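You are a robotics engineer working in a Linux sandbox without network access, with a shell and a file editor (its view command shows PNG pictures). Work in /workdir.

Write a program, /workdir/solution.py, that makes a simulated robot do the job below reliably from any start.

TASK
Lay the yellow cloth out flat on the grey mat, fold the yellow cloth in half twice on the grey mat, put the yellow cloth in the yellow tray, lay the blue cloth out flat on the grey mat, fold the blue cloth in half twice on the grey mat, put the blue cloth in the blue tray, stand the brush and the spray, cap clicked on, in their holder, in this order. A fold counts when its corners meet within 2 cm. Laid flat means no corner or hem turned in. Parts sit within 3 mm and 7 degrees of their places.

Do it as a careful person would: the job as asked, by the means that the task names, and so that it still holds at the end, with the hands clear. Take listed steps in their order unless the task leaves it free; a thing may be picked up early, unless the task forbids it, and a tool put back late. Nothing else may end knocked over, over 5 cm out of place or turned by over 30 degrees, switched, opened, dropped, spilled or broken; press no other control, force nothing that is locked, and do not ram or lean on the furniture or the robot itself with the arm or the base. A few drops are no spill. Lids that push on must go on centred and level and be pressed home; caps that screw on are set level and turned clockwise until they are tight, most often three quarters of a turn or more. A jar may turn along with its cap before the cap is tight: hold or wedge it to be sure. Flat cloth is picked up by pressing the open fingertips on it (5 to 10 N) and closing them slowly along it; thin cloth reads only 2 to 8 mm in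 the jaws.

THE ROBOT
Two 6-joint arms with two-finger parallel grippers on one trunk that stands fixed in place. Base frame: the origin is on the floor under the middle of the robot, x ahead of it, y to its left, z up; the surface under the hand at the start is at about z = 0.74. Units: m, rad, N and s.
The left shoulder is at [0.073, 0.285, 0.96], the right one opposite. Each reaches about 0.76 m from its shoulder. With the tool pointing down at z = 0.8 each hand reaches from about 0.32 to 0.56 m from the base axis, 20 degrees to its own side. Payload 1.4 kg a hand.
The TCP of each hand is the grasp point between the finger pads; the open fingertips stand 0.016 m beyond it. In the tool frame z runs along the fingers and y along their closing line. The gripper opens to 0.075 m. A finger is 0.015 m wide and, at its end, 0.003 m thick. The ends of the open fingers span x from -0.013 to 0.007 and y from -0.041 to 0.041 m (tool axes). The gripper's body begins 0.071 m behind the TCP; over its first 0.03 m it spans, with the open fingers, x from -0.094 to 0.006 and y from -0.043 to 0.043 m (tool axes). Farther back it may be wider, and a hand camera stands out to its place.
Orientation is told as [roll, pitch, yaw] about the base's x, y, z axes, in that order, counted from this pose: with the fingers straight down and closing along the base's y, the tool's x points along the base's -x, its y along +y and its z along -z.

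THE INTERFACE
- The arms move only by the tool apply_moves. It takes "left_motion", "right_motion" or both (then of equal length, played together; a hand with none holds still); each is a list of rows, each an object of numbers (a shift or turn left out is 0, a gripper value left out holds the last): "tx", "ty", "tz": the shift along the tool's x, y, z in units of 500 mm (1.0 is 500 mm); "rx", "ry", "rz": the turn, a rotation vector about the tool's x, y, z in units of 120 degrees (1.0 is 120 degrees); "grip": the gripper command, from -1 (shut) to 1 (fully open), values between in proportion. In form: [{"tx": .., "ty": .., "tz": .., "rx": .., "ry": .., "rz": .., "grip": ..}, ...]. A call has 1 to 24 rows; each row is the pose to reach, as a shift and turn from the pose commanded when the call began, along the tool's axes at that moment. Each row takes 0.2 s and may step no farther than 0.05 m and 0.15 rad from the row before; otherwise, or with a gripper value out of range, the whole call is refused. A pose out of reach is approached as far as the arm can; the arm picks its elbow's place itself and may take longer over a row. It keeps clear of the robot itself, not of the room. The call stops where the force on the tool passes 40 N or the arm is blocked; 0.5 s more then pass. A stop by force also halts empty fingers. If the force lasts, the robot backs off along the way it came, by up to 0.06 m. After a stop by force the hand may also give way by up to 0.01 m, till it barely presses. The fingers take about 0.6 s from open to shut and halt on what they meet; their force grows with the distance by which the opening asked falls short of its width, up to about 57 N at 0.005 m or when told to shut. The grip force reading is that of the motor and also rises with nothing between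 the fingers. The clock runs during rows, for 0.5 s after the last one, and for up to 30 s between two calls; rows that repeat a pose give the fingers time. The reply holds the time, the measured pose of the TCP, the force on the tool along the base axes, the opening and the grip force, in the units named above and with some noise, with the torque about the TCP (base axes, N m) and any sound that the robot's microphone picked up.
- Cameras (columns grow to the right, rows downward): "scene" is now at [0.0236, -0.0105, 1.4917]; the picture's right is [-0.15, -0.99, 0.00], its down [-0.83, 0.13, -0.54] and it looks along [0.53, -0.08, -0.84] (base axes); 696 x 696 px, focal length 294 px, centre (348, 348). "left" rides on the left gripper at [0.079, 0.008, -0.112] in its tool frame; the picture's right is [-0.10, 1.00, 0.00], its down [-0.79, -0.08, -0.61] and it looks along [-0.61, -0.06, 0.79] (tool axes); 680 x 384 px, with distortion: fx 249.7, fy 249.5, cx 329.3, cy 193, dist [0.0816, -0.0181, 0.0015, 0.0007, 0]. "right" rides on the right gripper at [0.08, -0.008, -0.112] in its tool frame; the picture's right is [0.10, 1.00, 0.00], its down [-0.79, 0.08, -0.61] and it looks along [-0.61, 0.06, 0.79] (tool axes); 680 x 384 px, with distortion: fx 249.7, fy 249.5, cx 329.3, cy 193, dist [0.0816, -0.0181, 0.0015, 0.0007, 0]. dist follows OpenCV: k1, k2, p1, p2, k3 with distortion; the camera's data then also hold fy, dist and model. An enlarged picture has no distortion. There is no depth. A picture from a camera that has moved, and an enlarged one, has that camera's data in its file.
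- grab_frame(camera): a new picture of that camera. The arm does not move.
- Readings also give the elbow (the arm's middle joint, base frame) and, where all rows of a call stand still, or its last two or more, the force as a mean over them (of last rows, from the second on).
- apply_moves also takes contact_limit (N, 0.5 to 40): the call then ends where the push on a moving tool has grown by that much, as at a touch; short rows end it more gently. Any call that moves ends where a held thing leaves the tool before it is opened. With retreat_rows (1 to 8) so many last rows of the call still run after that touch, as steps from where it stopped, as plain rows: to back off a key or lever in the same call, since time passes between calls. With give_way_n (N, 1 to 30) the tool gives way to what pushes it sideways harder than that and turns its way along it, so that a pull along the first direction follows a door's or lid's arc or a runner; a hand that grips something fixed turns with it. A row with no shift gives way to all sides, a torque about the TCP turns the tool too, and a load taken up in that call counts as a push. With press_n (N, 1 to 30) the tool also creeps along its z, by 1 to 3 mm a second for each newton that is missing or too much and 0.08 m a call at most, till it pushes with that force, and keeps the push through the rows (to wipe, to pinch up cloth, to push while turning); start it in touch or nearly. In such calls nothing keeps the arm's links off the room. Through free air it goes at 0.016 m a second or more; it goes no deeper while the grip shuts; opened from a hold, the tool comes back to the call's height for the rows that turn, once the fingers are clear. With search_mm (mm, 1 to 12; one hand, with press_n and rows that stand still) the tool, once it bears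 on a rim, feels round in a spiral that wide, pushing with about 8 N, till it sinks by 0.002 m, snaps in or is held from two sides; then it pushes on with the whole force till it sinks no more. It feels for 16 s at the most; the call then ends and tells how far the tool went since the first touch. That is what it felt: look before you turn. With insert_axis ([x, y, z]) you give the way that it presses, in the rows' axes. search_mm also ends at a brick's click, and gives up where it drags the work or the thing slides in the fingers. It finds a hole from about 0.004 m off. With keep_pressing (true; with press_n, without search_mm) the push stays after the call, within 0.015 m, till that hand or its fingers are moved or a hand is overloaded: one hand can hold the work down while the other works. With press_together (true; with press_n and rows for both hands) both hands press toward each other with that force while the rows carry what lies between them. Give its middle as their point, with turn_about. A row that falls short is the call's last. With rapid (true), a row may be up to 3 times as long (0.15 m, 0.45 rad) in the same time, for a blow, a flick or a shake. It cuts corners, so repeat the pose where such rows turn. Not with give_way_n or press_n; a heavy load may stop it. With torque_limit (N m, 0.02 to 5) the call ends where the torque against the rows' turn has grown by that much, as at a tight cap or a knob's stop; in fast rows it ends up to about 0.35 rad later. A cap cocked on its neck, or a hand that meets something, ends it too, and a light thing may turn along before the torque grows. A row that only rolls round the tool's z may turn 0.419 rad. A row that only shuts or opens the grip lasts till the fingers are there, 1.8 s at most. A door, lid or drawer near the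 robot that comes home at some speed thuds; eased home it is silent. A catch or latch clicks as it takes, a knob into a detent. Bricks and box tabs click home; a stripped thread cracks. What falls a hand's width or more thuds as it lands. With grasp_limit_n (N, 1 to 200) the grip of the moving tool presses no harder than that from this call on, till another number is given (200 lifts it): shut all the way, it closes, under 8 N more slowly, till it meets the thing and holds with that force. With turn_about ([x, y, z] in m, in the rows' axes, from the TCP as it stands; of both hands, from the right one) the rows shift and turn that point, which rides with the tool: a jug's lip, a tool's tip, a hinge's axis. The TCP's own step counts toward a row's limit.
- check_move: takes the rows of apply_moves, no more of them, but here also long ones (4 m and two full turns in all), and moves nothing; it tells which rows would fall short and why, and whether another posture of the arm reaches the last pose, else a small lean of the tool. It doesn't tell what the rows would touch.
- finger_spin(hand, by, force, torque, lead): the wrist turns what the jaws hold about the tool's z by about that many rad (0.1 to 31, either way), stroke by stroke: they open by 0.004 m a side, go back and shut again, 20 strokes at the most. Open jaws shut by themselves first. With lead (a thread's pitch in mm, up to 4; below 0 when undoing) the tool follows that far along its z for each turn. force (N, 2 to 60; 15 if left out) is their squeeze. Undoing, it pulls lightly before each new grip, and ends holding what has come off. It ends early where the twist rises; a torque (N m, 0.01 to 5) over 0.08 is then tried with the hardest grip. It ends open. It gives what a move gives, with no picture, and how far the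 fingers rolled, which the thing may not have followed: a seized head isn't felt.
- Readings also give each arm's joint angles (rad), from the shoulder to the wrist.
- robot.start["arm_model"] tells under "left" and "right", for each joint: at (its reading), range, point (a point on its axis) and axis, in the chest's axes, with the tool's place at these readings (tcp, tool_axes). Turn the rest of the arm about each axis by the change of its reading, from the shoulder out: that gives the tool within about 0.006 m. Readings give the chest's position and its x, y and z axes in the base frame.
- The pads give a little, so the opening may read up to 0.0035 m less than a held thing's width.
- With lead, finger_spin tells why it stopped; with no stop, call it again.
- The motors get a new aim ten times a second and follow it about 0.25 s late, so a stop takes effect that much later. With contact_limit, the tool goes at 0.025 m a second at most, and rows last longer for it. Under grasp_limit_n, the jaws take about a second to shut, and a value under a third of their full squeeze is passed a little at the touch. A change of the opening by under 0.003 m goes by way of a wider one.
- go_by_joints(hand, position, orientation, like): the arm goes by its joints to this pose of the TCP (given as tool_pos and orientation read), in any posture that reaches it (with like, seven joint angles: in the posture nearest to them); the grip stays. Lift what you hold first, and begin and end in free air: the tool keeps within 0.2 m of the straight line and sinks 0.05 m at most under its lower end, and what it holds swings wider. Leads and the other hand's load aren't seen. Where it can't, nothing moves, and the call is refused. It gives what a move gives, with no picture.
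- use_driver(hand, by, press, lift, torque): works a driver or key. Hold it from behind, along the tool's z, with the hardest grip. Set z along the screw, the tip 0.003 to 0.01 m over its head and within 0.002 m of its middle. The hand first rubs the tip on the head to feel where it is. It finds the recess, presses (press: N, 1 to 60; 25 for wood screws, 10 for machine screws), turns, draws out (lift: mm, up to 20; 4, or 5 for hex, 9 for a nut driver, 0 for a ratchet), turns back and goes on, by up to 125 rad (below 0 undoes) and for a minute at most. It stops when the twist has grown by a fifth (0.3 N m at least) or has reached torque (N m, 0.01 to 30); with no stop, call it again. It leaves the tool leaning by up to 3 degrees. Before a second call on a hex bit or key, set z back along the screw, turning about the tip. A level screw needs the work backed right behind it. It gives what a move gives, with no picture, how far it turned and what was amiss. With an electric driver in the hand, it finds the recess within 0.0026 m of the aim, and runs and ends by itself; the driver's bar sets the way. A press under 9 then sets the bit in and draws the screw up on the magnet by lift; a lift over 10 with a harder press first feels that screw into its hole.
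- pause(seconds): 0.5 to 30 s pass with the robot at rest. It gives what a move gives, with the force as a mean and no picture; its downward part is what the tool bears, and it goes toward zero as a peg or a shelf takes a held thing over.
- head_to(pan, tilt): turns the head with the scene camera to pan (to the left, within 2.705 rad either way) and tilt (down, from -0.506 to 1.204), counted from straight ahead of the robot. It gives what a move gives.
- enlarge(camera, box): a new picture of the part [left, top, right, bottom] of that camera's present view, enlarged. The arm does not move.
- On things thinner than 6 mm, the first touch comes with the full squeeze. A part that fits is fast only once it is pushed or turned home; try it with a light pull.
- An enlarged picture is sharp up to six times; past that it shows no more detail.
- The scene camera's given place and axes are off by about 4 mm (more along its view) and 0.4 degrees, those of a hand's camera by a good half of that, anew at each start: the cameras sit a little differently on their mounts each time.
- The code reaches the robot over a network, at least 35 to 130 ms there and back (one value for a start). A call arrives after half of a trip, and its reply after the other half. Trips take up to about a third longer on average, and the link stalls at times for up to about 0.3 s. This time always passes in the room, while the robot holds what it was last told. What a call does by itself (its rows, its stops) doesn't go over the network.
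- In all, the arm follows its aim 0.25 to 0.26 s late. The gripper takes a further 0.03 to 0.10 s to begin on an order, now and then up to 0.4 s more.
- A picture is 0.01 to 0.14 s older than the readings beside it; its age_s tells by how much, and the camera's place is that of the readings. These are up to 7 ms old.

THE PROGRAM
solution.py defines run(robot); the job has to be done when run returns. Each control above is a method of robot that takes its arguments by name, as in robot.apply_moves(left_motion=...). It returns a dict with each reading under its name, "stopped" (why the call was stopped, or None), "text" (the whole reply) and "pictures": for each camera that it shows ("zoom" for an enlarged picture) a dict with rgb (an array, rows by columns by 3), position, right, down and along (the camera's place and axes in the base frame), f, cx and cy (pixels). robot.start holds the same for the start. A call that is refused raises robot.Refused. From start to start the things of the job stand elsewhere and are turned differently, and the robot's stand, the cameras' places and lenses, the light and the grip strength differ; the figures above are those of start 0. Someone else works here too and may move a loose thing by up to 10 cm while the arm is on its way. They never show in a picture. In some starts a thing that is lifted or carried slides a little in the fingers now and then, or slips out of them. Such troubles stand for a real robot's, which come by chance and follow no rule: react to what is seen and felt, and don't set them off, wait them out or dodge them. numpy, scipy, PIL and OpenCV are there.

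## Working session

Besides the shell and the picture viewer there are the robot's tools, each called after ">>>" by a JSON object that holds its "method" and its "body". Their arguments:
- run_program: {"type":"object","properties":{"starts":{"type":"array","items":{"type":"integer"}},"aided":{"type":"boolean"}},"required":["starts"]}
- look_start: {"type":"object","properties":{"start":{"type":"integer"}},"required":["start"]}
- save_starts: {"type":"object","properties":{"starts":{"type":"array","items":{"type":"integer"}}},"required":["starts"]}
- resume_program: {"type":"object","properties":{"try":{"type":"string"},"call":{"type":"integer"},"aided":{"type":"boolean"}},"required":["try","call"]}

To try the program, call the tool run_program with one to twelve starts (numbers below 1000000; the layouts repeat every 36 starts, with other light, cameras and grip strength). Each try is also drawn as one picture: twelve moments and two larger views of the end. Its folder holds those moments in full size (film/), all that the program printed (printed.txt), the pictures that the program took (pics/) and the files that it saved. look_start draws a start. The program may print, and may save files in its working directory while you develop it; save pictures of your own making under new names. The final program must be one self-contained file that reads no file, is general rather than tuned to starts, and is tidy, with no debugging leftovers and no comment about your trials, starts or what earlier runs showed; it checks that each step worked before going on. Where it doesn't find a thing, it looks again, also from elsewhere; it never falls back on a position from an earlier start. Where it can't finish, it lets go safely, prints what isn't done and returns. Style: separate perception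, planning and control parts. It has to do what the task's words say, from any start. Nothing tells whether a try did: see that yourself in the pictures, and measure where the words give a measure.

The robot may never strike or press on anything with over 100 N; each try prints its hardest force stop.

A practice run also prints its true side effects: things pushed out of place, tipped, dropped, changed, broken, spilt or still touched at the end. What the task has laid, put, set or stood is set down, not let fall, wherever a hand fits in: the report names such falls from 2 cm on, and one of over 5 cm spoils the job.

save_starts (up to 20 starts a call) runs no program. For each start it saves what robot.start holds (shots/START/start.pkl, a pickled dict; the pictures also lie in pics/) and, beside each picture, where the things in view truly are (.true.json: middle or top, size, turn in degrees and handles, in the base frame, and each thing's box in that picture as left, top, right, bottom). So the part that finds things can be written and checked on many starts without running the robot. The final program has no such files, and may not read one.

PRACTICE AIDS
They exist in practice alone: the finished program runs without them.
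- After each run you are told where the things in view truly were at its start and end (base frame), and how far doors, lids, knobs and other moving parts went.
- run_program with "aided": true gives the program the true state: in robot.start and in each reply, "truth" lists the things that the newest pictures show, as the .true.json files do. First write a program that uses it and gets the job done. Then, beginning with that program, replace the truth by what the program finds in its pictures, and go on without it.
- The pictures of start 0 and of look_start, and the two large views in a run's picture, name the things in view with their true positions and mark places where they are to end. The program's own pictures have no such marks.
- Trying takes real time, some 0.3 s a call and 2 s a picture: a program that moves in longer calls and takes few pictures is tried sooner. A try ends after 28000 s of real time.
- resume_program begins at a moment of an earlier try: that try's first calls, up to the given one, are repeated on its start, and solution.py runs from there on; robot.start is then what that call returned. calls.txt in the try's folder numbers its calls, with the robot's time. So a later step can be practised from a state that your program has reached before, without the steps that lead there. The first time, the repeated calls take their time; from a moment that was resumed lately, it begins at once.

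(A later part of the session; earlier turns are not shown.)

```bash
cd /workdir && cat src/70_clothhands.py src/80_clothjob.py
```

```text
# ----------------------------------------------------------------------------
# Control: pinching, carrying and smoothing cloth
# ----------------------------------------------------------------------------

class ClothHands(Hands):
    """Carries out the plans for a cloth. Each ends with the hands parked, and tells whether the cloth was handled."""

    EMPTY = 0.0005  # the most that jaws read which have shut on nothing
    SMOOTHING, TOP_LAYER, ALL_LAYERS = 4.0, 7.0, 23.0  # how hard the fingertips press
    SHUT, OPEN = np.linspace(1, 0, 10)[1:], np.linspace(0, 1, 9)[1:]
    SWEEP, TOP = 0.014, 0.02

    def __init__(self, motion, cameras, room, colour, undisturbed):
        super().__init__(motion, cameras, room)
        self.colour, self.undisturbed = colour, undisturbed

    def reach(self, pinches):
        """Whether the hands have got above these pinches, with the cloth still lying as it was seen."""
        return self.approach({hand: pinch.pose(0.04) for hand, pinch in pinches.items()},
                             {hand: pinch.opening for hand, pinch in pinches.items()}) and self.undisturbed()

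    def land(self, poses, force):
        above = {hand: pose.moved(0.008 * UP) for hand, pose in poses.items()}
        self.motion.move(by_hand([above]), speed=0.15)
        self.motion.settle(above, reach=0.002, turn=0.008, tries=2)
        leads = self.motion.press(poses, force)
        DBG(' landed', force, STATE(self.motion, poses), 'miss', [((self.motion.pose(h).tip - p.tip)[:2] * 1e3).round(1).tolist() for h, p in poses.items()])
        return leads

    def pressed_pose(self, hand, pose, lead):
        return self.motion.arms[hand].reading_for(pose).led(lead)

    def stroke(self, pinches, leads, floor, shares):
        """Take the pressed jaws through these shares of their opening. The hand trembles, so that the rows keep their pace."""
        step, rows = shares[1] - shares[0], {hand: [] for hand in pinches}
        for (hand, pinch), (k, share) in itertools.product(pinches.items(), enumerate(shares)):
            pose = self.pressed_pose(hand, pinch.pose(floor, pinch.opening * np.clip(share + step / 2, 0, 1)), leads[hand])
            shift = 0.001 * (k % 2) * along(pinch.yaw) - np.sign(step) * min(0.007, 0.0035 * (k + 1)) * pinch.drift
            rows[hand].append((pose.moved(np.r_[shift, 0.0]), pinch.opening * share))
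        self.motion.play(rows, persist=True)

    def pinch(self, pinches, force=TOP_LAYER, floor=0.001, is_good=lambda hand: True):
        """Whether each hand has got hold of the cloth. One that has not smooths it out again, and tries harder."""
        if not self.reach(pinches):
            return False
        missed, leads = pinches, {}
        for more in (0.0, 4.0, 8.0):
            leads.update(self.land({hand: pinch.pose(floor) for hand, pinch in missed.items()}, force + more))
            SNAP(self, missed, 'landed')
            self.stroke(missed, leads, floor, self.SHUT)
            DBG(' closed', STATE(self.motion, missed))
            SNAP(self, missed, 'closed')
            missed = {hand: pinch for hand, pinch in missed.items() if self.motion.width(hand) < self.EMPTY or not is_good(hand)}
            if not missed:
                return True
            self.stroke(missed if more < 8.0 else pinches, leads, floor, self.OPEN)
        return False

    def has_all_layers(self, hand, pinch):
        """Whether the cloth has been drawn in from both sides of the hand, with no layer left lying."""
        view = self.cameras.whole(hand)
        flaps = flap_lengths(view, self.colour, pinch.place, pinch.yaw)
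        DBG(' flaps', hand, (flaps * 1e3).round(), pinch.place.round(4).tolist(), round(pinch.yaw, 3))
        SAVE('flaps', view)
        return flaps.sum() < CLOTH_SIDE - pinch.opening / 2

    def carry(self, way, speed):
        self.motion.move(by_hand(way), speed=speed, persist=True)
        DBG(' carried', STATE(self.motion, way[0]))

    def gap(self):
        return norm(self.motion.pose("left").tip - self.motion.pose("right").tip)

    def let_go(self, poses, opening):
        self.motion.settle(poses, reach=0.004, turn=0.05, tries=1)
        SNAP(self, poses, 'down')
        self.motion.grip(dict.fromkeys(poses, opening))

    def spread(self, pinches, onward):
        """Set the held hem down, sweeping back so that it points outward, and open the jaws along the table."""
        motion, ahead, back = self.motion, np.r_[onward, 0.0], self.SWEEP + 0.009
        down = {hand: pinch.pose(0.001, 0.0).moved(-back * ahead) for hand, pinch in pinches.items()}
        top = {hand: pose.moved(self.TOP * UP + self.SWEEP * ahead) for hand, pose in down.items()}
        self.carry([{hand: pose.moved(0.006 * UP) for hand, pose in top.items()}], 0.12)
        motion.settle(top, reach=0.003, turn=0.015, tries=2)
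        SNAP(self, pinches, 'top')
        low = {hand: pose.moved(0.004 * UP) for hand, pose in down.items()}
        motion.move({hand: [pose.moved(-0.006 * ahead)] for hand, pose in low.items()}, speed=0.05, persist=True,
                    leads={hand: Pose(motion.lead(hand).p * UP, motion.lead(hand).R) for hand in pinches})
        motion.settle(low, reach=0.005, turn=0.012, tries=1)
        leads = {hand: Pose(lead.p + ahead * (0.005 - lead.p @ ahead), lead.R)
                 for hand, lead in motion.press(down, self.SMOOTHING).items()}
        DBG(' pressed', STATE(motion, pinches))
        motion.play({hand: [(self.pressed_pose(hand, pinch.pose(0.001, pinch.opening * np.clip((k - 1) / 8, 0, 1)), leads[hand])
                             .moved(-back * ahead * max(0.0, 1 - (k + 1) / 4)), pinch.opening * np.clip((k - 2) / 8, 0, 1))
                            for k in range(11)] for hand, pinch in pinches.items()}, persist=True)
        DBG(' spread', STATE(motion, pinches))
        SNAP(self, pinches, 'spread')

    def hang(self, plan):
        held = self.pinch(plan.pinches)
        if held:
            self.carry(plan.way, 0.18)
            gap = min(plan.gap + 0.004, self.gap() - 0.002)
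            DBG(' gap', round(gap, 3), round(plan.gap, 3))
            AIR(self)
            way, pinches = plan_laying(self.room, plan, gap) or plan_laying(self.room, plan, plan.gap)
            self.carry(way, 0.16)
            self.spread(pinches, plan.onward)
        self.park(plan.pinches, 0.05)
        return held

    def span(self, plan):
        held = self.pinch(plan.pinches)
        if held:
            self.carry(plan.way, 0.18)
            for gap in np.arange(plan.gap + 0.025, 0.34, 0.025):
                way = span_way(self.room, plan, gap)
                if way:
                    self.carry(way[:1], 0.15)
                if not way or self.gap() < gap - 0.012:
                    break
            DBG(' gap', round(self.gap(), 3), round(plan.gap, 3))
            AIR(self)
            way = next(filter(None, (span_way(self.room, plan, gap) for gap in np.linspace(self.gap(), plan.gap, 3))))
            self.carry(way, 0.16)
            self.let_go(way[-1], 0.025)
        self.park(plan.pinches, 0.05)
        return held

    def lift(self, pinches):
        """Raise the pinched cloth a little, set it down again and smooth it out."""
        held = self.pinch(pinches)
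        if held:
            pinches = {hand: pinch.undone(self.motion.pose(hand).tip[:2]) for hand, pinch in pinches.items()}
            self.carry([{hand: pinch.pose(0.024, 0.0) for hand, pinch in pinches.items()}], 0.08)
            SNAP(self, pinches, 'raised')
            leads = self.land({hand: pinch.pose(0.001, 0.0) for hand, pinch in pinches.items()}, self.SMOOTHING)
            self.stroke(pinches, leads, 0.001, self.OPEN)
            DBG(' reopened', STATE(self.motion, pinches), [p.place.round(3) for p in pinches.values()])
            SNAP(self, pinches, 'reopened')
        self.park(pinches, 0.05)
        return held

    def drag(self, plan, speed=0.15, floor=0.001):
        held = self.pinch(plan.pinches, floor=floor)
        if held:
            self.carry(plan.way, speed)
            self.let_go(plan.way[-1], 0.025)
        self.park(plan.pinches, 0.05)
        return held

    def fold(self, plan, doubled):
        if doubled:
            held = self.pinch(plan.pinches, self.ALL_LAYERS, 0.002, lambda hand: self.has_all_layers(hand, plan.pinches[hand]))
        else:
            held = self.pinch(plan.pinches)
        if held:
            self.carry(plan.way[:2], 0.11)  #DEV
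            SNAP(self, plan.pinches, 'lifted')
            AIR(self)
            plan.way = plan.way[2:]  #DEV
            *down, clear, beyond = plan.way
            self.carry(down, 0.11)
            self.let_go(down[-1], 0.018)
            self.carry([clear], 0.06)
            self.motion.settle(clear, reach=0.003, turn=0.05, tries=1)
            self.carry([beyond], 0.06)
            SNAP(self, plan.pinches, 'free')
        self.park(plan.pinches, 0.05)
        return held

    def slide(self, plan):
        motion, reached = self.motion, self.reach(plan.pinches)
        if reached:
            poses = {hand: pinch.pose(0.001) for hand, pinch in plan.pinches.items()}
            self.land(poses, self.SMOOTHING)
            rows, count = {}, 4 + int(max(map(norm, plan.shifts.values())) / 0.008)
            for hand, pose in poses.items():
                arm, shift, start = motion.arms[hand], np.r_[plan.shifts[hand], 0.0], motion.command[hand]
                end = arm.overcoming(arm.reading_for(pose), arm.reading_for(pose.moved(shift)))
                end = end.led(arm.give(pose, self.SMOOTHING * (0.8 * unit(shift) - 1.5 * UP))) if shift.any() else start
                rows[hand] = [(start.towards(end, min(1.0, (k + 1) / count)), 0.0) for k in range(count + 1)]
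            motion.play(rows, persist=True)
            DBG(' slid', STATE(motion, poses), [((motion.pose(h).tip - p.tip)[:2] * 1e3).round().tolist() for h, p in poses.items()], [(d * 1e3).round().tolist() for d in plan.shifts.values()])
            motion.move({hand: [motion.pose(hand).moved(0.012 * UP)] for hand in poses}, speed=0.1, persist=True)
        self.park(plan.pinches, 0.04)
        return reached


# ----------------------------------------------------------------------------
# The job: one cloth
# ----------------------------------------------------------------------------

LOOSE, FLAT, HALVED, QUARTERED, STOWED = range(5)


class ClothJob:
    """Lays one cloth flat, folds it twice and puts it into its tray, looking at it after every action."""

    ACTIONS = 60
    STATES = ("is not laid flat", "is not folded", "is folded only once", "is not in its tray")
    GOOD_HEM, POOR_HEM = 0.4, -0.6

    def __init__(self, motion, cameras, room, colour, side):
        self.cameras, self.room, self.colour, self.side = cameras, room, colour, side
        self.hands = ClothHands(motion, cameras, room, colour, self.undisturbed)
        self.overview = self.tray = self.cloth = self.quad = None
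        self.state = LOOSE
        self.spine = self.crease = None  # the directions in which the first and the second fold lie
        self.held = np.zeros(2)  # the direction of the edge last held, the longer the less it is worth holding again
        self.layings = []  # the ways in which the cloth has been laid down since it was last spread
        self.tried = Counter()  # remedies since it was last laid down
        self.fresh, self.drawn_corners = True, []
        self.last = "heap"  #DEV

    def survey(self):
        return self.cameras.scene(self.room.mat.place([[-0.22, -0.2 * self.side], [0.26, 0.45 * self.side]]))

    def find_tray(self):
        self.overview = self.survey()
        if not (self.tray and tray_is_at(self.overview, self.colour, self.tray)):
            self.tray = find_tray(self.overview, self.colour) or self.cameras.glance(lambda view: find_tray(view, self.colour))
            if not self.tray:
                raise Failed(f"the {self.colour} tray was not found")
            self.room.things[self.colour + " tray"] = rim_balls(self.tray)

    def look(self):
        self.find_tray()
        cloth = find_cloth(self.overview, self.colour, self.tray)
        if cloth is None and self.state != QUARTERED:
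            cloth = self.cameras.glance(lambda view: find_cloth(view, self.colour, self.tray))
        self.cloth = cloth and (find_cloth(self.cameras.scene(cloth.outline[::10], 0.02, 0.02), self.colour, self.tray) or cloth)
        self.quad = self.cloth and Quad(self.cloth)
        SEEN(self, self.last)  #DEV

    def undisturbed(self):
        now = self.survey()
        if has_moved(self.overview, now, self.colour): DBG(' DISTURBED'); SAVE('before', self.overview); SAVE('moved', now)  #DEV
        return not has_moved(self.overview, now, self.colour)

    def assess(self):
        """How far the job has got: a step on from before, as far as before, or back at the start."""
        cloth, quad, half = self.cloth, self.quad, CLOTH_SIDE / 2
        if cloth is None:
            if self.state != QUARTERED:
                raise Failed(f"the {self.colour} cloth was not found")
            SAVE('tray', self.cameras.scene(self.tray.middle, 0.11))
            return STOWED
        if self.state >= HALVED and self.crease is not None and is_folded(cloth, quad, self.crease, half, half):
            return QUARTERED
        if self.state >= FLAT and self.spine is not None and is_folded(cloth, quad, self.spine, CLOTH_SIDE, half):
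            return HALVED
        return FLAT if is_flat(cloth, quad) and overhang(self.room.mat, cloth.outline) < 0.002 else LOOSE

    def remedy(self, key, most, planner, action, *arguments):
        """Plan and do something that leaves the cloth lying, at most so many times. Returns whether it was tried."""
        plan = self.tried[planner, key] < most and planner(self.room, self.cloth, self.quad, *arguments)
        if plan:
            self.last = planner.__name__[5:]  #DEV
            self.tried[planner, key] += 1
            action(plan)
        return bool(plan)

    def shift(self):
        return self.remedy(None, 4, plan_shift, self.hands.slide)

    def stretch(self):
        """Draw a pleat out, as long as that makes the cloth larger."""
        return self.remedy(round(self.cloth.area / 0.002), 1, plan_stretch, self.hands.slide)

    def mend_corner(self):
        """Open a corner that is rumpled or turned in."""
        quad = self.quad
        for k in np.argsort(-quad.corner_gaps):
            key = tuple(quad.corners[k] > quad.middle)
            lift, pull = (plan_corner_lift, self.hands.lift, k), (plan_corner_pull, self.hands.slide, k)
            remedies = [(1, pull), (2, lift)] if quad.corner_gaps[k] > 0.022 else [(1, lift), (1, pull), (2, lift)]
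            if self.cloth.sharpness(quad.corners[k]) <= SHARP and any(self.remedy(key, most, *way) for most, way in remedies):
                return True
        return False

    def laid(self, how, held=(0.0, 0.0)):
        self.last = how  #DEV
        self.fresh = False
        self.layings.append(how)
        self.held = np.asarray(held)
        self.tried.clear()

    def hang(self, least):
        """Hang the cloth by its likeliest hem, rather another than the last times. Returns whether one is good enough."""
        def repeats(hem):
            return max(0.0, norm(self.held) + 2 * self.held @ left_of(unit(hem.ends[0] - hem.ends[1]))) / 3

        best = None
        for score, hem in sorted(((hem.score - 0.6 * repeats(hem), hem) for hem in self.cloth.hems()), key=lambda pair: -pair[0])[:5]:
            if score < least or best and -3 * score > best[0]:
                break
            cost, plan = plan_hang(self.room, self.cloth, hem) or (np.inf, None)
            DBG(' hem', hem.ends.round(3).tolist(), round(score, 2), round(cost, 2), plan and (plan.onward[0], plan.ramp))
            if plan and (best is None or cost - 3 * score < best[0]):
                best = cost - 3 * score, plan, hem
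        if best:
            _, plan, hem = best
            self.laid("hang", plan.onward * (min(repeats(hem), 1.0) + 1))
            self.hands.hang(plan)
        return bool(best)

    def span(self):
        """Hang the cloth by two tips that lie far apart. Returns whether there was a way to."""
        pairs = [(norm(a.place - b.place) + 0.04 * (a.square + b.square), (a.place, b.place))
                 for a, b in itertools.combinations(self.cloth.corners, 2) if norm(a.place - b.place) > 0.17]
        plans = (plan_span(self.room, self.cloth, tips) for _, tips in sorted(pairs, key=lambda pair: -pair[0])[:4])
        plan = next(filter(None, plans), None)
        if plan:
            self.laid("span")
            self.hands.span(plan)
        return bool(plan)

    def drag(self, height):
        """Draw the cloth onto the mat by a corner. Returns whether there was a way to."""
        things = [balls[0, :2] for name, balls in self.room.things.items() if name in (BRUSH.name, SPRAY.name, CAP.name)]
        plan = plan_opening_drag(self.room, self.cloth, things, height, self.drawn_corners[-2:])
        if plan:
            (hand, pinch), = plan.pinches.items()
            DBG(' drag', height, hand, pinch.place.round(3), plan.way[-1][hand].tip.round(3), len(plan.way))
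            if self.hands.drag(plan):
                self.laid("drag")
                self.drawn_corners += [pinch.place, plan.way[-1][hand].tip[:2]]
            else:
                self.drawn_corners.append(pinch.place)
        return bool(plan)

    def smooth(self):
        """Do the next thing for a cloth that lies spread. Returns whether there is any."""
        self.layings.clear()
        beyond = overhang(self.room.mat, self.cloth.outline)
        astray = beyond > 0.03 or beyond > 0.002 and abs(skew_of(self.quad, self.room.mat)) > 0.3
        return (astray and (self.hang(self.GOOD_HEM) or self.shift())
                or self.quad.lengths.min() < 0.243 and (self.stretch() or self.hang(self.GOOD_HEM))
                or self.mend_corner()
                or beyond >= 0.002 and is_flat(self.cloth, self.quad) and self.shift()
                or self.hang(self.POOR_HEM))

    def untangle(self):
        """Do the next thing for a cloth that lies in a heap or in several layers. Returns whether there is any."""
        if (self.fresh or norm(self.cloth.middle - self.room.mat.middle) > 0.17) and self.drag(DRAG_HEIGHT):
            return True
        hangs = len(list(itertools.takewhile("hang".__eq__, reversed(self.layings))))
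        others = [how for how in self.layings if how != "hang"]
        return (self.hang(self.POOR_HEM + 0.5 * hangs)
                or others[-1:] != ["span"] and self.span()
                or self.drag(LIFT_HEIGHT) or self.drag(DRAG_HEIGHT) or self.span() or self.hang(-np.inf))

    def flatten(self):
        self.spine = self.crease = None
        if not (is_spread(self.cloth, self.quad) and self.smooth() or self.untangle()):
            raise Failed(f"the hands have no way to the {self.colour} cloth")

    def halve(self):
        plan = plan_first_fold(self.room, self.quad, self.side)
        if not plan:
            return self.flatten()
        DBG(' fold1', np.degrees(heading(plan.onward)).round(), {h: (p.place.round(3).tolist(), round(float(p.lean), 1)) for h, p in plan.pinches.items()})
        if self.hands.fold(plan, doubled=False):
            self.laid("fold", 3 * plan.onward)
            self.last = "fold1"  #DEV
            self.spine = plan.onward

    def quarter(self):
        k = self.quad.facing(self.spine)
        spine, hem = self.quad.midpoints[[k, k - 2]]
        plan = plan_second_fold(self.room, spine, hem, self.tray)
        if not plan:
            return self.flatten()
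        DBG(' fold2', np.degrees(heading(plan.onward)).round(), 'spine', spine.round(3), {h: (p.place.round(3).tolist(), round(float(p.lean), 1)) for h, p in plan.pinches.items()})
        if self.hands.fold(plan, doubled=True):
            self.laid("fold", 3 * plan.onward)
            self.last = "fold2"  #DEV
            self.spine, self.crease = left_of(plan.onward) * np.sign(spine[1] - hem[1]), plan.onward

    def stow(self):
        k = int(np.argmax(self.quad.corners @ (self.spine + self.crease)))
        inward = self.quad.inward(k)
        corner = self.cloth.outline[(self.cloth.outline @ inward).argmin()]
        plan = plan_stow(self.room, corner, inward, self.tray)
        if not plan:
            return self.flatten()
        self.last = "stowed"  #DEV
        SAVE('empty', self.cameras.scene(self.tray.middle, 0.11))
        self.hands.drag(plan, 0.1, 0.003)

    def do(self):
        for _ in range(self.ACTIONS):
            self.look()
            self.state = self.assess()
            DBG('STATE', self.state)
            if self.state == STOWED:
                return
            DEV_HOOK(self)  #DEV
            (self.flatten, self.halve, self.quarter, self.stow)[self.state]()
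        raise Failed(f"the {self.colour} cloth {self.STATES[self.state]}")
```

```bash
cd /workdir && cat src/40_plan.py && cat src/45_clothplan.py | head -200
```

```text
# ----------------------------------------------------------------------------
# Planning: the room, and hand poses in it
# ----------------------------------------------------------------------------

JOINT_MARGIN, ARM_GAP, ROOM_GAP = 0.12, 0.02, 0.012
AIR_GAP = 0.032  # between hands that carry the cloth
MOST_LEAN = 0.7
PINCH_OPENING, CORNER_OPENING = 0.05, 0.04


class Room:
    """Both arms and what they must keep clear of."""

    PLATE = np.array([0.203, 0.447, 0.008])  # the plate under the arms: front edge, half width, half thickness
    PLATE_HEIGHT, ARM_FOOT = 0.88, 0.07
    LEFT_LIMIT = 0.475  # of the work space, from the mat's middle

    def __init__(self, arms, mat):
        self.arms, self.mat = arms, mat
        self.things = {}

    def gap(self, hand, pose, opening=PINCH_OPENING, ignore=()):
        """The least room between this arm and anything but the other arm."""
        arm = self.arms[hand]
        balls = arm.balls(pose, opening)
        x, y, z, radius = balls.T
        beyond = np.maximum(np.c_[x, abs(y), abs(z - self.PLATE_HEIGHT)] - self.PLATE, 0)
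        foot = np.hypot(np.hypot(x - arm.base[0], y - arm.base[1]), np.maximum(z - 1.0, 0)) - self.ARM_FOOT
        gaps = [(np.linalg.norm(beyond, axis=1) - radius).min(), (foot - radius).min(),
                (self.mat.middle[1] + self.LEFT_LIMIT - y - radius).min(),
                (z - radius - TABLE)[len(FINGER_BALLS):].min()]
        low = balls[z - radius < TABLE + 0.12]
        return min(gaps + [clearance(low, thing) for name, thing in self.things.items() if name not in ignore and len(low)])

    def allows(self, hand, *poses, least=ROOM_GAP, **options):
        return all(self.arms[hand].margin(pose) > JOINT_MARGIN and self.gap(hand, pose, **options) > least
                   for pose in poses)

    def arm_balls(self, hand, pose, opening=PINCH_OPENING):
        """The arm where it truly is, and where the robot takes it to be."""
        arm = self.arms[hand]
        both = np.array([arm.balls(pose, opening), arm.balls(arm.reading_for(pose), opening)])
        both[:, len(FINGER_BALLS) + len(HAND_BALLS):, 3] += 0.007
        return both

    def apart(self, poses, least=ARM_GAP):
        return len(poses) < 2 or min(map(clearance, *(self.arm_balls(hand, poses[hand]) for hand in HANDS))) > least

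    def swing_is_free(self, starts, ends):
        """Whether the arms can turn their joints evenly from these poses to those."""
        joints = {hand: np.linspace(self.arms[hand].joints(starts[hand]), self.arms[hand].joints(ends[hand]), 14)
                  for hand in ends}
        for k in range(12, 0, -1):
            poses = {hand: self.arms[hand].chain(joints[hand][k])[0] for hand in ends}
            if not self.apart(poses, 0.01) or any(self.gap(hand, pose) < 0.006 for hand, pose in poses.items()):
                return False
        return True

    def way_in(self, poses):
        """Poses to pass between the parking places and these, or None."""
        parked = {hand: parking_pose(hand) for hand in poses}
        if self.swing_is_free(parked, poses):
            return []
        for rise, aside, ahead in itertools.product((0.07, 0.14, 0.2), (0.0, 0.05), (0.0, 0.05)):
            via = {hand: self.raised(hand, pose, [ahead, SIDE[hand] * aside, rise]) for hand, pose in poses.items()}
            if all(via.values()) and self.swing_is_free(via, poses) and self.swing_is_free(parked, via):
                return [via]
        return None

    def raised(self, hand, pose, shift, **options):
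        """The fingertips shifted so, with the hand tilted outward as far as the arm needs; or None."""
        outward = unit(pose.p[:2] - self.arms[hand].base[:2])
        poses = (tip_pose(pose.tip + shift, tilted(tilt * outward) @ pose.R) for tilt in np.arange(0, 0.9, 0.05))
        return next((pose for pose in poses if self.allows(hand, pose, **options)), None)


def rim_balls(tray):
    return np.array([[*at(place, TRAY_RIM - 0.002), -0.003] for place in resampled(tray.place(SQUARE * TRAY_HALF), 0.012)])


def column_balls(place, radius, height):
    return np.array([[*at(place, z), radius] for z in np.arange(height - radius / 2, 0, -radius)])


def parking_pose(hand):
    return Pose(np.array([0.33, 0.29 if hand == "left" else -0.34, 1.14]), tool_axes(0.0, 0.75))


def tilted(tilt):
    """The turn that makes downward fingers point toward tilt, by the angle that is its length."""
    return rot(np.r_[-left_of(tilt), 0.0])


@dataclass
class Pinch:
    """Where and how a hand sets its open fingertips on the table."""
    place: np.ndarray
    yaw: float
    lean: float
    opening: float = PINCH_OPENING
    anchor: float = 0.0  # 1 or -1: the finger on that side of the tool's y stays put as the jaws close
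    roll: float = 0.0  # lifts the finger on the tool's +y side

    def pose(self, height=0.0, width=None):
        """The hand's pose, so high above the table, when the jaws have closed to this width."""
        closed = 0.0 if width is None else self.opening - width
        place = self.place + closed / 2 * self.drift
        axes = rot(np.r_[self.roll * along(self.yaw), 0.0]) @ tool_axes(self.yaw, self.lean)
        return tip_pose(at(place, height + 0.005 * abs(np.sin(self.lean))), axes)

    @property
    def drift(self):
        """The way that the hand goes as the jaws close."""
        return self.anchor * left_of(along(self.yaw))

    def undone(self, shut):
        """The pinch that smooths this one out from jaws that stand shut at this place, drawing the cloth taut."""
        opening = self.opening + 0.004
        return replace(self, place=shut - (0.008 + opening / 2) * self.drift, opening=opening)


@dataclass
class Hold:
    """Where a hand holds cloth in the air; tilt is the level direction of its fingers, times the angle."""
    point: np.ndarray
    yaw: float
    tilt: np.ndarray

    def pose(self):
        return tip_pose(self.point, tilted(self.tilt) @ tool_axes(self.yaw))


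def azimuth(room, hand, place):
    return heading(place[:2] - room.arms[hand].base[:2])


def own_turn(room, hand, place, yaw):
    """The same direction, counted within half a turn of the arm's own."""
    return azimuth(room, hand, place) + wrap(yaw - azimuth(room, hand, place))


def reachable_hold(room, hand, point, yaw, tilt=(0.0, 0.0)):
    """The hold nearest to the wished one that the arm can take, or None."""
    bearing = azimuth(room, hand, point)
    yaw = float(np.clip(yaw, bearing - 1.8, bearing + 1.8))
    for more in sorted(np.arange(-0.6, 1.3, 0.1), key=abs):
        hold = Hold(point, yaw, np.asarray(tilt) + more * along(bearing))
        if room.allows(hand, hold.pose()):
            return hold
    return None


def pair_of_holds(room, points, yaws, tilts):
    """Holds for both hands near the wished tilts, but leaning apart as far as it takes; or None."""
    line = unit(points["left"][:2] - points["right"][:2])
    spreads = [spread * line for spread in np.arange(0.0, 0.9, 0.15)] + [np.array([0.0, spread]) for spread in (0.2, 0.4)]
    for spread, outward in sorted(itertools.product(spreads, (0.0, 0.3, 0.6)), key=lambda pair: norm(np.r_[pair])):
        holds = {hand: reachable_hold(room, hand, points[hand], yaws[hand], tilts[hand] - SIDE[hand] * spread
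                                      + outward * along(azimuth(room, hand, points[hand]))) for hand in HANDS}
        if all(holds.values()) and room.apart({hand: hold.pose() for hand, hold in holds.items()}, AIR_GAP):
            return holds
        if not all(holds.values()) and not spread.any():
            break
    return None


def leaning_pinches(room, hand, places, yaw, **options):
    """For each lean at which the hand can set its fingertips down at all these places, those pinches; best first."""
    leans = sorted(np.arange(-0.4, MOST_LEAN + 0.01, 0.1), key=lambda lean: abs(lean - 0.12))
    rows = ([Pinch(place, own_turn(room, hand, places[0], yaw), lean, **options) for place in places] for lean in leans)
    return [row for row in rows if room.allows(hand, *(pinch.pose() for pinch in row), row[-1].pose(0.04))]


def pinch_place(cloth, target, yaw, opening=PINCH_OPENING, inset=0.002):
    """The place nearest to the target at which both fingertips stand on the cloth, or None."""
    places = Grid(target, 0.05, 0.002).points()[..., :2].reshape(-1, 2)
    feet = turned(SQUARE * [0.005, opening / 2 + 0.002], yaw)
    places = places[cloth.grid.look_up(cloth.depth, places[:, None] + feet).min(1) >= inset]
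    return places[np.linalg.norm(places - target, axis=1).argmin()] if len(places) else None


def pinch_options(room, hand, cloth, target, yaws, yaw_cost, opening=PINCH_OPENING):
    """The pinches near a point of the cloth that the hand can take, each with its cost, the cheapest first."""
    options = []
    for yaw in yaws:
        place = pinch_place(cloth, target, yaw, opening)
        for pinch, in [] if place is None else leaning_pinches(room, hand, [place], yaw, opening=opening):
            options.append((yaw_cost(pinch.yaw) + 2 * (pinch.lean - 0.1) ** 2 + 20 * norm(place - target), pinch))
    return sorted(options, key=lambda option: option[0])


def pair_of_pinches(room, options, most=40):
    """The cheapest pair among both hands' options that the arms can get to, and its cost; or None."""
    balls = {hand: [room.arm_balls(hand, pinch.pose(), pinch.opening) for _, pinch in options[hand][:most]] for hand in HANDS}
    pairs = sorted(itertools.product(*(range(len(balls[hand])) for hand in HANDS)),
                   key=lambda pair: options["left"][pair[0]][0] + options["right"][pair[1]][0])
    apart = ((left, right) for left, right in pairs
             if all(clearance(*both) > ARM_GAP for both in zip(balls["left"][left], balls["right"][right])))
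    for left, right in itertools.islice(apart, 6):
        chosen = {"left": options["left"][left], "right": options["right"][right]}
        if room.way_in({hand: pinch.pose(0.04) for hand, (_, pinch) in chosen.items()}) is not None:
            return sum(cost for cost, _ in chosen.values()), {hand: pinch for hand, (_, pinch) in chosen.items()}
    return None


# ----------------------------------------------------------------------------
# Planning: spreading, folding and stowing a cloth
# ----------------------------------------------------------------------------

HEM_INSET = 0.009  # of the outer fingertip from both hems at a corner
TAUT = 0.012  # how much farther apart than the hem is long the soft arms are told to go
DRAG_HEIGHT, LIFT_HEIGHT, STOW_HEIGHT = 0.055, 0.27, 0.05
STOW_ROLL = 0.03  # lowers the finger that slides along the mat
FOLD_INSET = 0.014
RAMPS = (1.0, 0.55)  # shares of the full run-up for a shallow touchdown


@dataclass
class Carry:
    """A pinch by one or both hands, and the way they then go."""
    pinches: dict
    way: list  # poses per hand, step by step
    onward: np.ndarray  # the direction in which the cloth is laid down


@dataclass
class Hang(Carry):
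    """A carry with the cloth taut between the hands; its way down is planned once the gap between them is known."""
    yaws: dict
    end: np.ndarray  # where the middle between the hands ends
    length: float  # of the cloth below the hands
    gap: float  # between the hands
    ramp: float  # how much of the run-up for a shallow touchdown there is room for

    def stations(self, gap):
        """The way down: the tail meets the table at a shallow angle, so that it is drawn out and not tucked under."""
        steps = [(self.length + 0.03 + 0.06 * self.ramp, self.length + 0.035),
                 (self.length + 0.02 + 0.055 * self.ramp, self.length + 0.006),
                 (self.length + 0.005 * self.ramp, self.length - 0.022), (0.075, 0.06)]
        return [(self.end - self.onward * short, height, gap, 0.0) for short, height in steps]


@dataclass
class Slide:
    """Shut fingertips that press on the cloth and shift it."""
    pinches: dict
    shifts: dict


def pair_way(room, stations, yaws, leans):
    """Both hands' poses along stations of (middle, height, gap, turn), or None."""
    way = []
    for middle, height, gap, turn in stations:
        points = {hand: at(middle + SIDE[hand] * gap / 2 * along(np.pi / 2 + turn), height) for hand in HANDS}
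        holds = pair_of_holds(room, points, {hand: yaws[hand] + turn for hand in HANDS},
                              {hand: leans[hand] * along(yaws[hand] + turn) for hand in HANDS})
        if holds is None:
            return None
        way.append({hand: hold.pose() for hand, hold in holds.items()})
    halfway = ({hand: a[hand].towards(b[hand], 0.5) for hand in HANDS} for a, b in zip(way, way[1:]))
    return way if all(map(room.apart, halfway)) else None


def rising(start, end, count=3):
    """Stations from one to the other that gain their height and their gap early."""
    return [tuple(a + (min(1.0, 1.5 * share) if k in (1, 2) else share) * (b - a) for k, (a, b) in enumerate(zip(start, end)))
            for share in np.linspace(0, 1, count + 1)]


def station_of(pinches, height):
    across = pinches["left"].place - pinches["right"].place
    return (pinches["left"].place + pinches["right"].place) / 2, height, norm(across), wrap(heading(across) - np.pi / 2)


def flat_places(mat):
    """Where a flat cloth is best laid: on the mat, or else near it."""
    y = np.clip(0.0, mat.middle[1] - 0.012, mat.middle[1] + 0.012)
    return [np.array([mat.middle[0] + x, y]) for x in (-0.005, -0.02, 0.012, -0.035, 0.03, 0.055, -0.06, 0.08)]


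def hem_pinches(room, cloth, hem, way):
    """Pinches at the hem's ends, for laying it away from the robot (way 1) or toward it (-1), and their cost; or None."""
    ends, ways = (dict(zip(HANDS, pair[::-int(way)])) for pair in (hem.ends, hem.ways))
    if abs(wrap(heading(ends["left"] - ends["right"]) - np.pi / 2)) > 1.75:
        return None
    options = {}
    for hand in HANDS:
        best, inward = heading(ways[hand]), way * SIDE[hand] * -left_of(ways[hand])
        target = ends[hand] + HEM_INSET * ways[hand] + (HEM_INSET + PINCH_OPENING / 2) * inward
        options[hand] = pinch_options(room, hand, cloth, target, best + np.add.outer([0, np.pi], [-0.5, -0.25, 0, 0.25, 0.5]).ravel(),
                                      lambda yaw: 8 * wrap(yaw - best, np.pi) ** 2 + 1.7 * (np.cos(yaw - best) < 0))
    pair = pair_of_pinches(room, options)
    return pair and (*pair, {hand: wrap(pair[1][hand].yaw - heading(ways[hand]) - SIDE[hand] * np.pi / 2) for hand in HANDS})


def spreading(room, hand, inner, yaw, onward):
    """Ways to open the jaws on the table while the inner finger stays at this place."""
    anchor = -np.sign(left_of(along(yaw)) @ onward)
    end = inner - anchor * PINCH_OPENING / 2 * left_of(along(yaw))
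    rows = leaning_pinches(room, hand, [inner - 0.035 * onward, end], yaw, anchor=anchor)
    return [row[-1] for row in rows if abs(row[-1].yaw - yaw) < 1e-6]


def plan_laying(room, hang, gap):
    """The way down with this gap between the hands, and the pinches that are undone at its end; or None."""
    spreads = [spreading(room, hand, hang.end + [0, SIDE[hand] * gap / 2], hang.yaws[hand], hang.onward) for hand in HANDS]
    spread = next((dict(zip(HANDS, pair)) for pair in itertools.product(*spreads)
                   if room.apart({hand: pinch.pose(0, 0) for hand, pinch in zip(HANDS, pair)})), None)
    way = spread and pair_way(room, hang.stations(gap), hang.yaws, {hand: spread[hand].lean for hand in HANDS})
    return way and (way, spread)


def plan_hang(room, cloth, hem):
    """Lift the cloth by the ends of this hem and lay it down on the mat. Returns the cost and the plan, or None."""
    plans, length = [], CLOTH_SIDE - HEM_INSET - PINCH_OPENING
    gap = min(CLOTH_SIDE, hem.length + 0.04) - 2 * HEM_INSET
    for way in (1.0, -1.0):
        pair = hem_pinches(room, cloth, hem, way)
        for ramp, (rank, target) in itertools.product(RAMPS, enumerate(flat_places(room.mat))) if pair else ():
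            cost, pinches, yaws = pair
            onward, start = np.array([way, 0.0]), station_of(pinches, 0.04)
            hang = Hang(pinches, [], onward, yaws, target + onward * (length - CLOTH_SIDE / 2), length, gap, ramp)
            laying = plan_laying(room, hang, gap)
            hang.way = laying and pair_way(room, rising(start, hang.stations(gap + TAUT)[0]), yaws,
                                           {hand: laying[1][hand].lean for hand in HANDS})
            if hang.way:
                plans.append((cost + 0.1 * rank + 2 * (1 - ramp) + 0.3 * abs(start[3]), hang))
                break
    return min(plans, key=lambda plan: plan[0], default=None)


def span_way(room, hang, gap):
    """The way down, with this gap, for a cloth that is not held by a hem; or None."""
    return pair_way(room, hang.stations(gap) + [(hang.end, 0.012, gap, 0.0)], hang.yaws, dict.fromkeys(HANDS, 0.1))


def plan_span(room, cloth, tips):
    """Lift a tangled cloth by two far tips, draw it taut between them and lay it down; or None."""
    places = sorted((cloth.within(tip, 0.036) for tip in tips), key=lambda place: -place[1])
    options = {}
    for hand, place, other in zip(HANDS, places, places[::-1]):
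        turns = (0.0, 0.4, -0.4, 0.8, -0.8, 1.2, -1.2, np.pi)
        options[hand] = sorted(((abs(turn) + 2 * (pinch.lean - 0.1) ** 2, pinch) for turn in turns
                                for pinch, in leaning_pinches(room, hand, [place], heading(other - place) + turn)),
                               key=lambda option: option[0])
    pair = pair_of_pinches(room, options)
    for target, way in itertools.product(flat_places(room.mat), (1.0, -1.0)) if pair else ():
        start, onward = station_of(pair[1], 0.04), np.array([way, 0.0])
        yaws = {hand: pinch.yaw - start[3] for hand, pinch in pair[1].items()}
        hang = Hang(pair[1], [], onward, yaws, target + 0.06 * onward, 0.175, start[2], 0.5)
        hang.way = span_way(room, hang, hang.gap) and pair_way(room, rising(start, hang.stations(hang.gap)[0]), yaws,
                                                               dict.fromkeys(HANDS, 0.1))
        if hang.way:
            return hang
    return None


def plan_drag(room, hand, cloth, corner, end, height):
    """Draw the cloth by a corner to this place, at first so high; or None."""
    onward, best = unit(end - corner.place), heading(corner.inward) + np.pi / 2
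    turn = wrap(heading(onward) - heading(-corner.inward))
    options = pinch_options(room, hand, cloth, corner.place,
                            [best + more + half for more in (-0.6, -0.3, 0, 0.3, 0.6) for half in (0, np.pi)],
                            lambda yaw: 2 * wrap(yaw - best, np.pi) ** 2, CORNER_OPENING)
    for _, pinch in options[:8]:
        route = [(pinch.place, DRAG_HEIGHT, 0.0), (end - 0.02 * onward, DRAG_HEIGHT, turn), (end, 0.012, turn)]
        if height > DRAG_HEIGHT:
            route[1:1] = [(end - onward * (height - 0.04), height, turn), (end - onward * (height - 0.08), height - 0.06, turn)]
        holds = [reachable_hold(room, hand, at(place, z), pinch.yaw + more) for place, z, more in route]
        if all(holds) and all(room.way_in({hand: pose}) is not None for pose in (pinch.pose(0.04), holds[-1].pose())):
            return Carry({hand: pinch}, [{hand: pose} for pose in (pinch.pose(0.03), *(hold.pose() for hold in holds))], onward)
    return None


def sweeps(cloth, end, things):
    """Whether the cloth would be drawn over one of these places on its way."""
    hull = cv2.convexHull(np.vstack([cloth.outline[::5], end]).astype(np.float32))
    return any(cv2.pointPolygonTest(hull, (float(x), float(y)), True) > -0.008 for x, y in things)


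def plan_opening_drag(room, cloth, things, height, shunned):
    """The drag onto the mat that is likeliest to open the cloth, rather not by a corner at the shunned places; or None."""
    options = []
    for corner in cloth.corners:
        merit = 0.5 * corner.quality + 0.2 * (2.2 - corner.angle) - sum(norm(corner.place - place) < 0.04 for place in shunned)
        for offset in itertools.product(np.arange(-0.12, 0.13, 0.04), repeat=2):
            end = room.mat.place(offset)
            way = unit(end - corner.place)
            if norm(end - corner.place) > 0.08 and corner.angle < 2.3:
                fitness = 1.5 * abs(way[1]) if height > DRAG_HEIGHT else unit(corner.place - cloth.middle) @ way
                cost = 6 * norm(end - 0.17 * way - room.mat.middle) - fitness - merit
                options.append((cost + sweeps(cloth, end, things), corner, end))
    tried = []
    for _, corner, end in sorted(options, key=lambda option: option[0]):
        for hand in sorted(HANDS, key=lambda hand: -SIDE[hand] * (corner.place[1] + end[1] / 2)):
            base = room.arms[hand].base[:2]
            if max(norm(end - base), norm(corner.place - base) - 0.04) < 0.6 and tried.count((corner.index, hand)) < 4:
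                tried.append((corner.index, hand))
                plan = plan_drag(room, hand, cloth, corner, end, height)
                if plan:
                    return plan
    return None


def plan_slide(room, spots, shifts):
```

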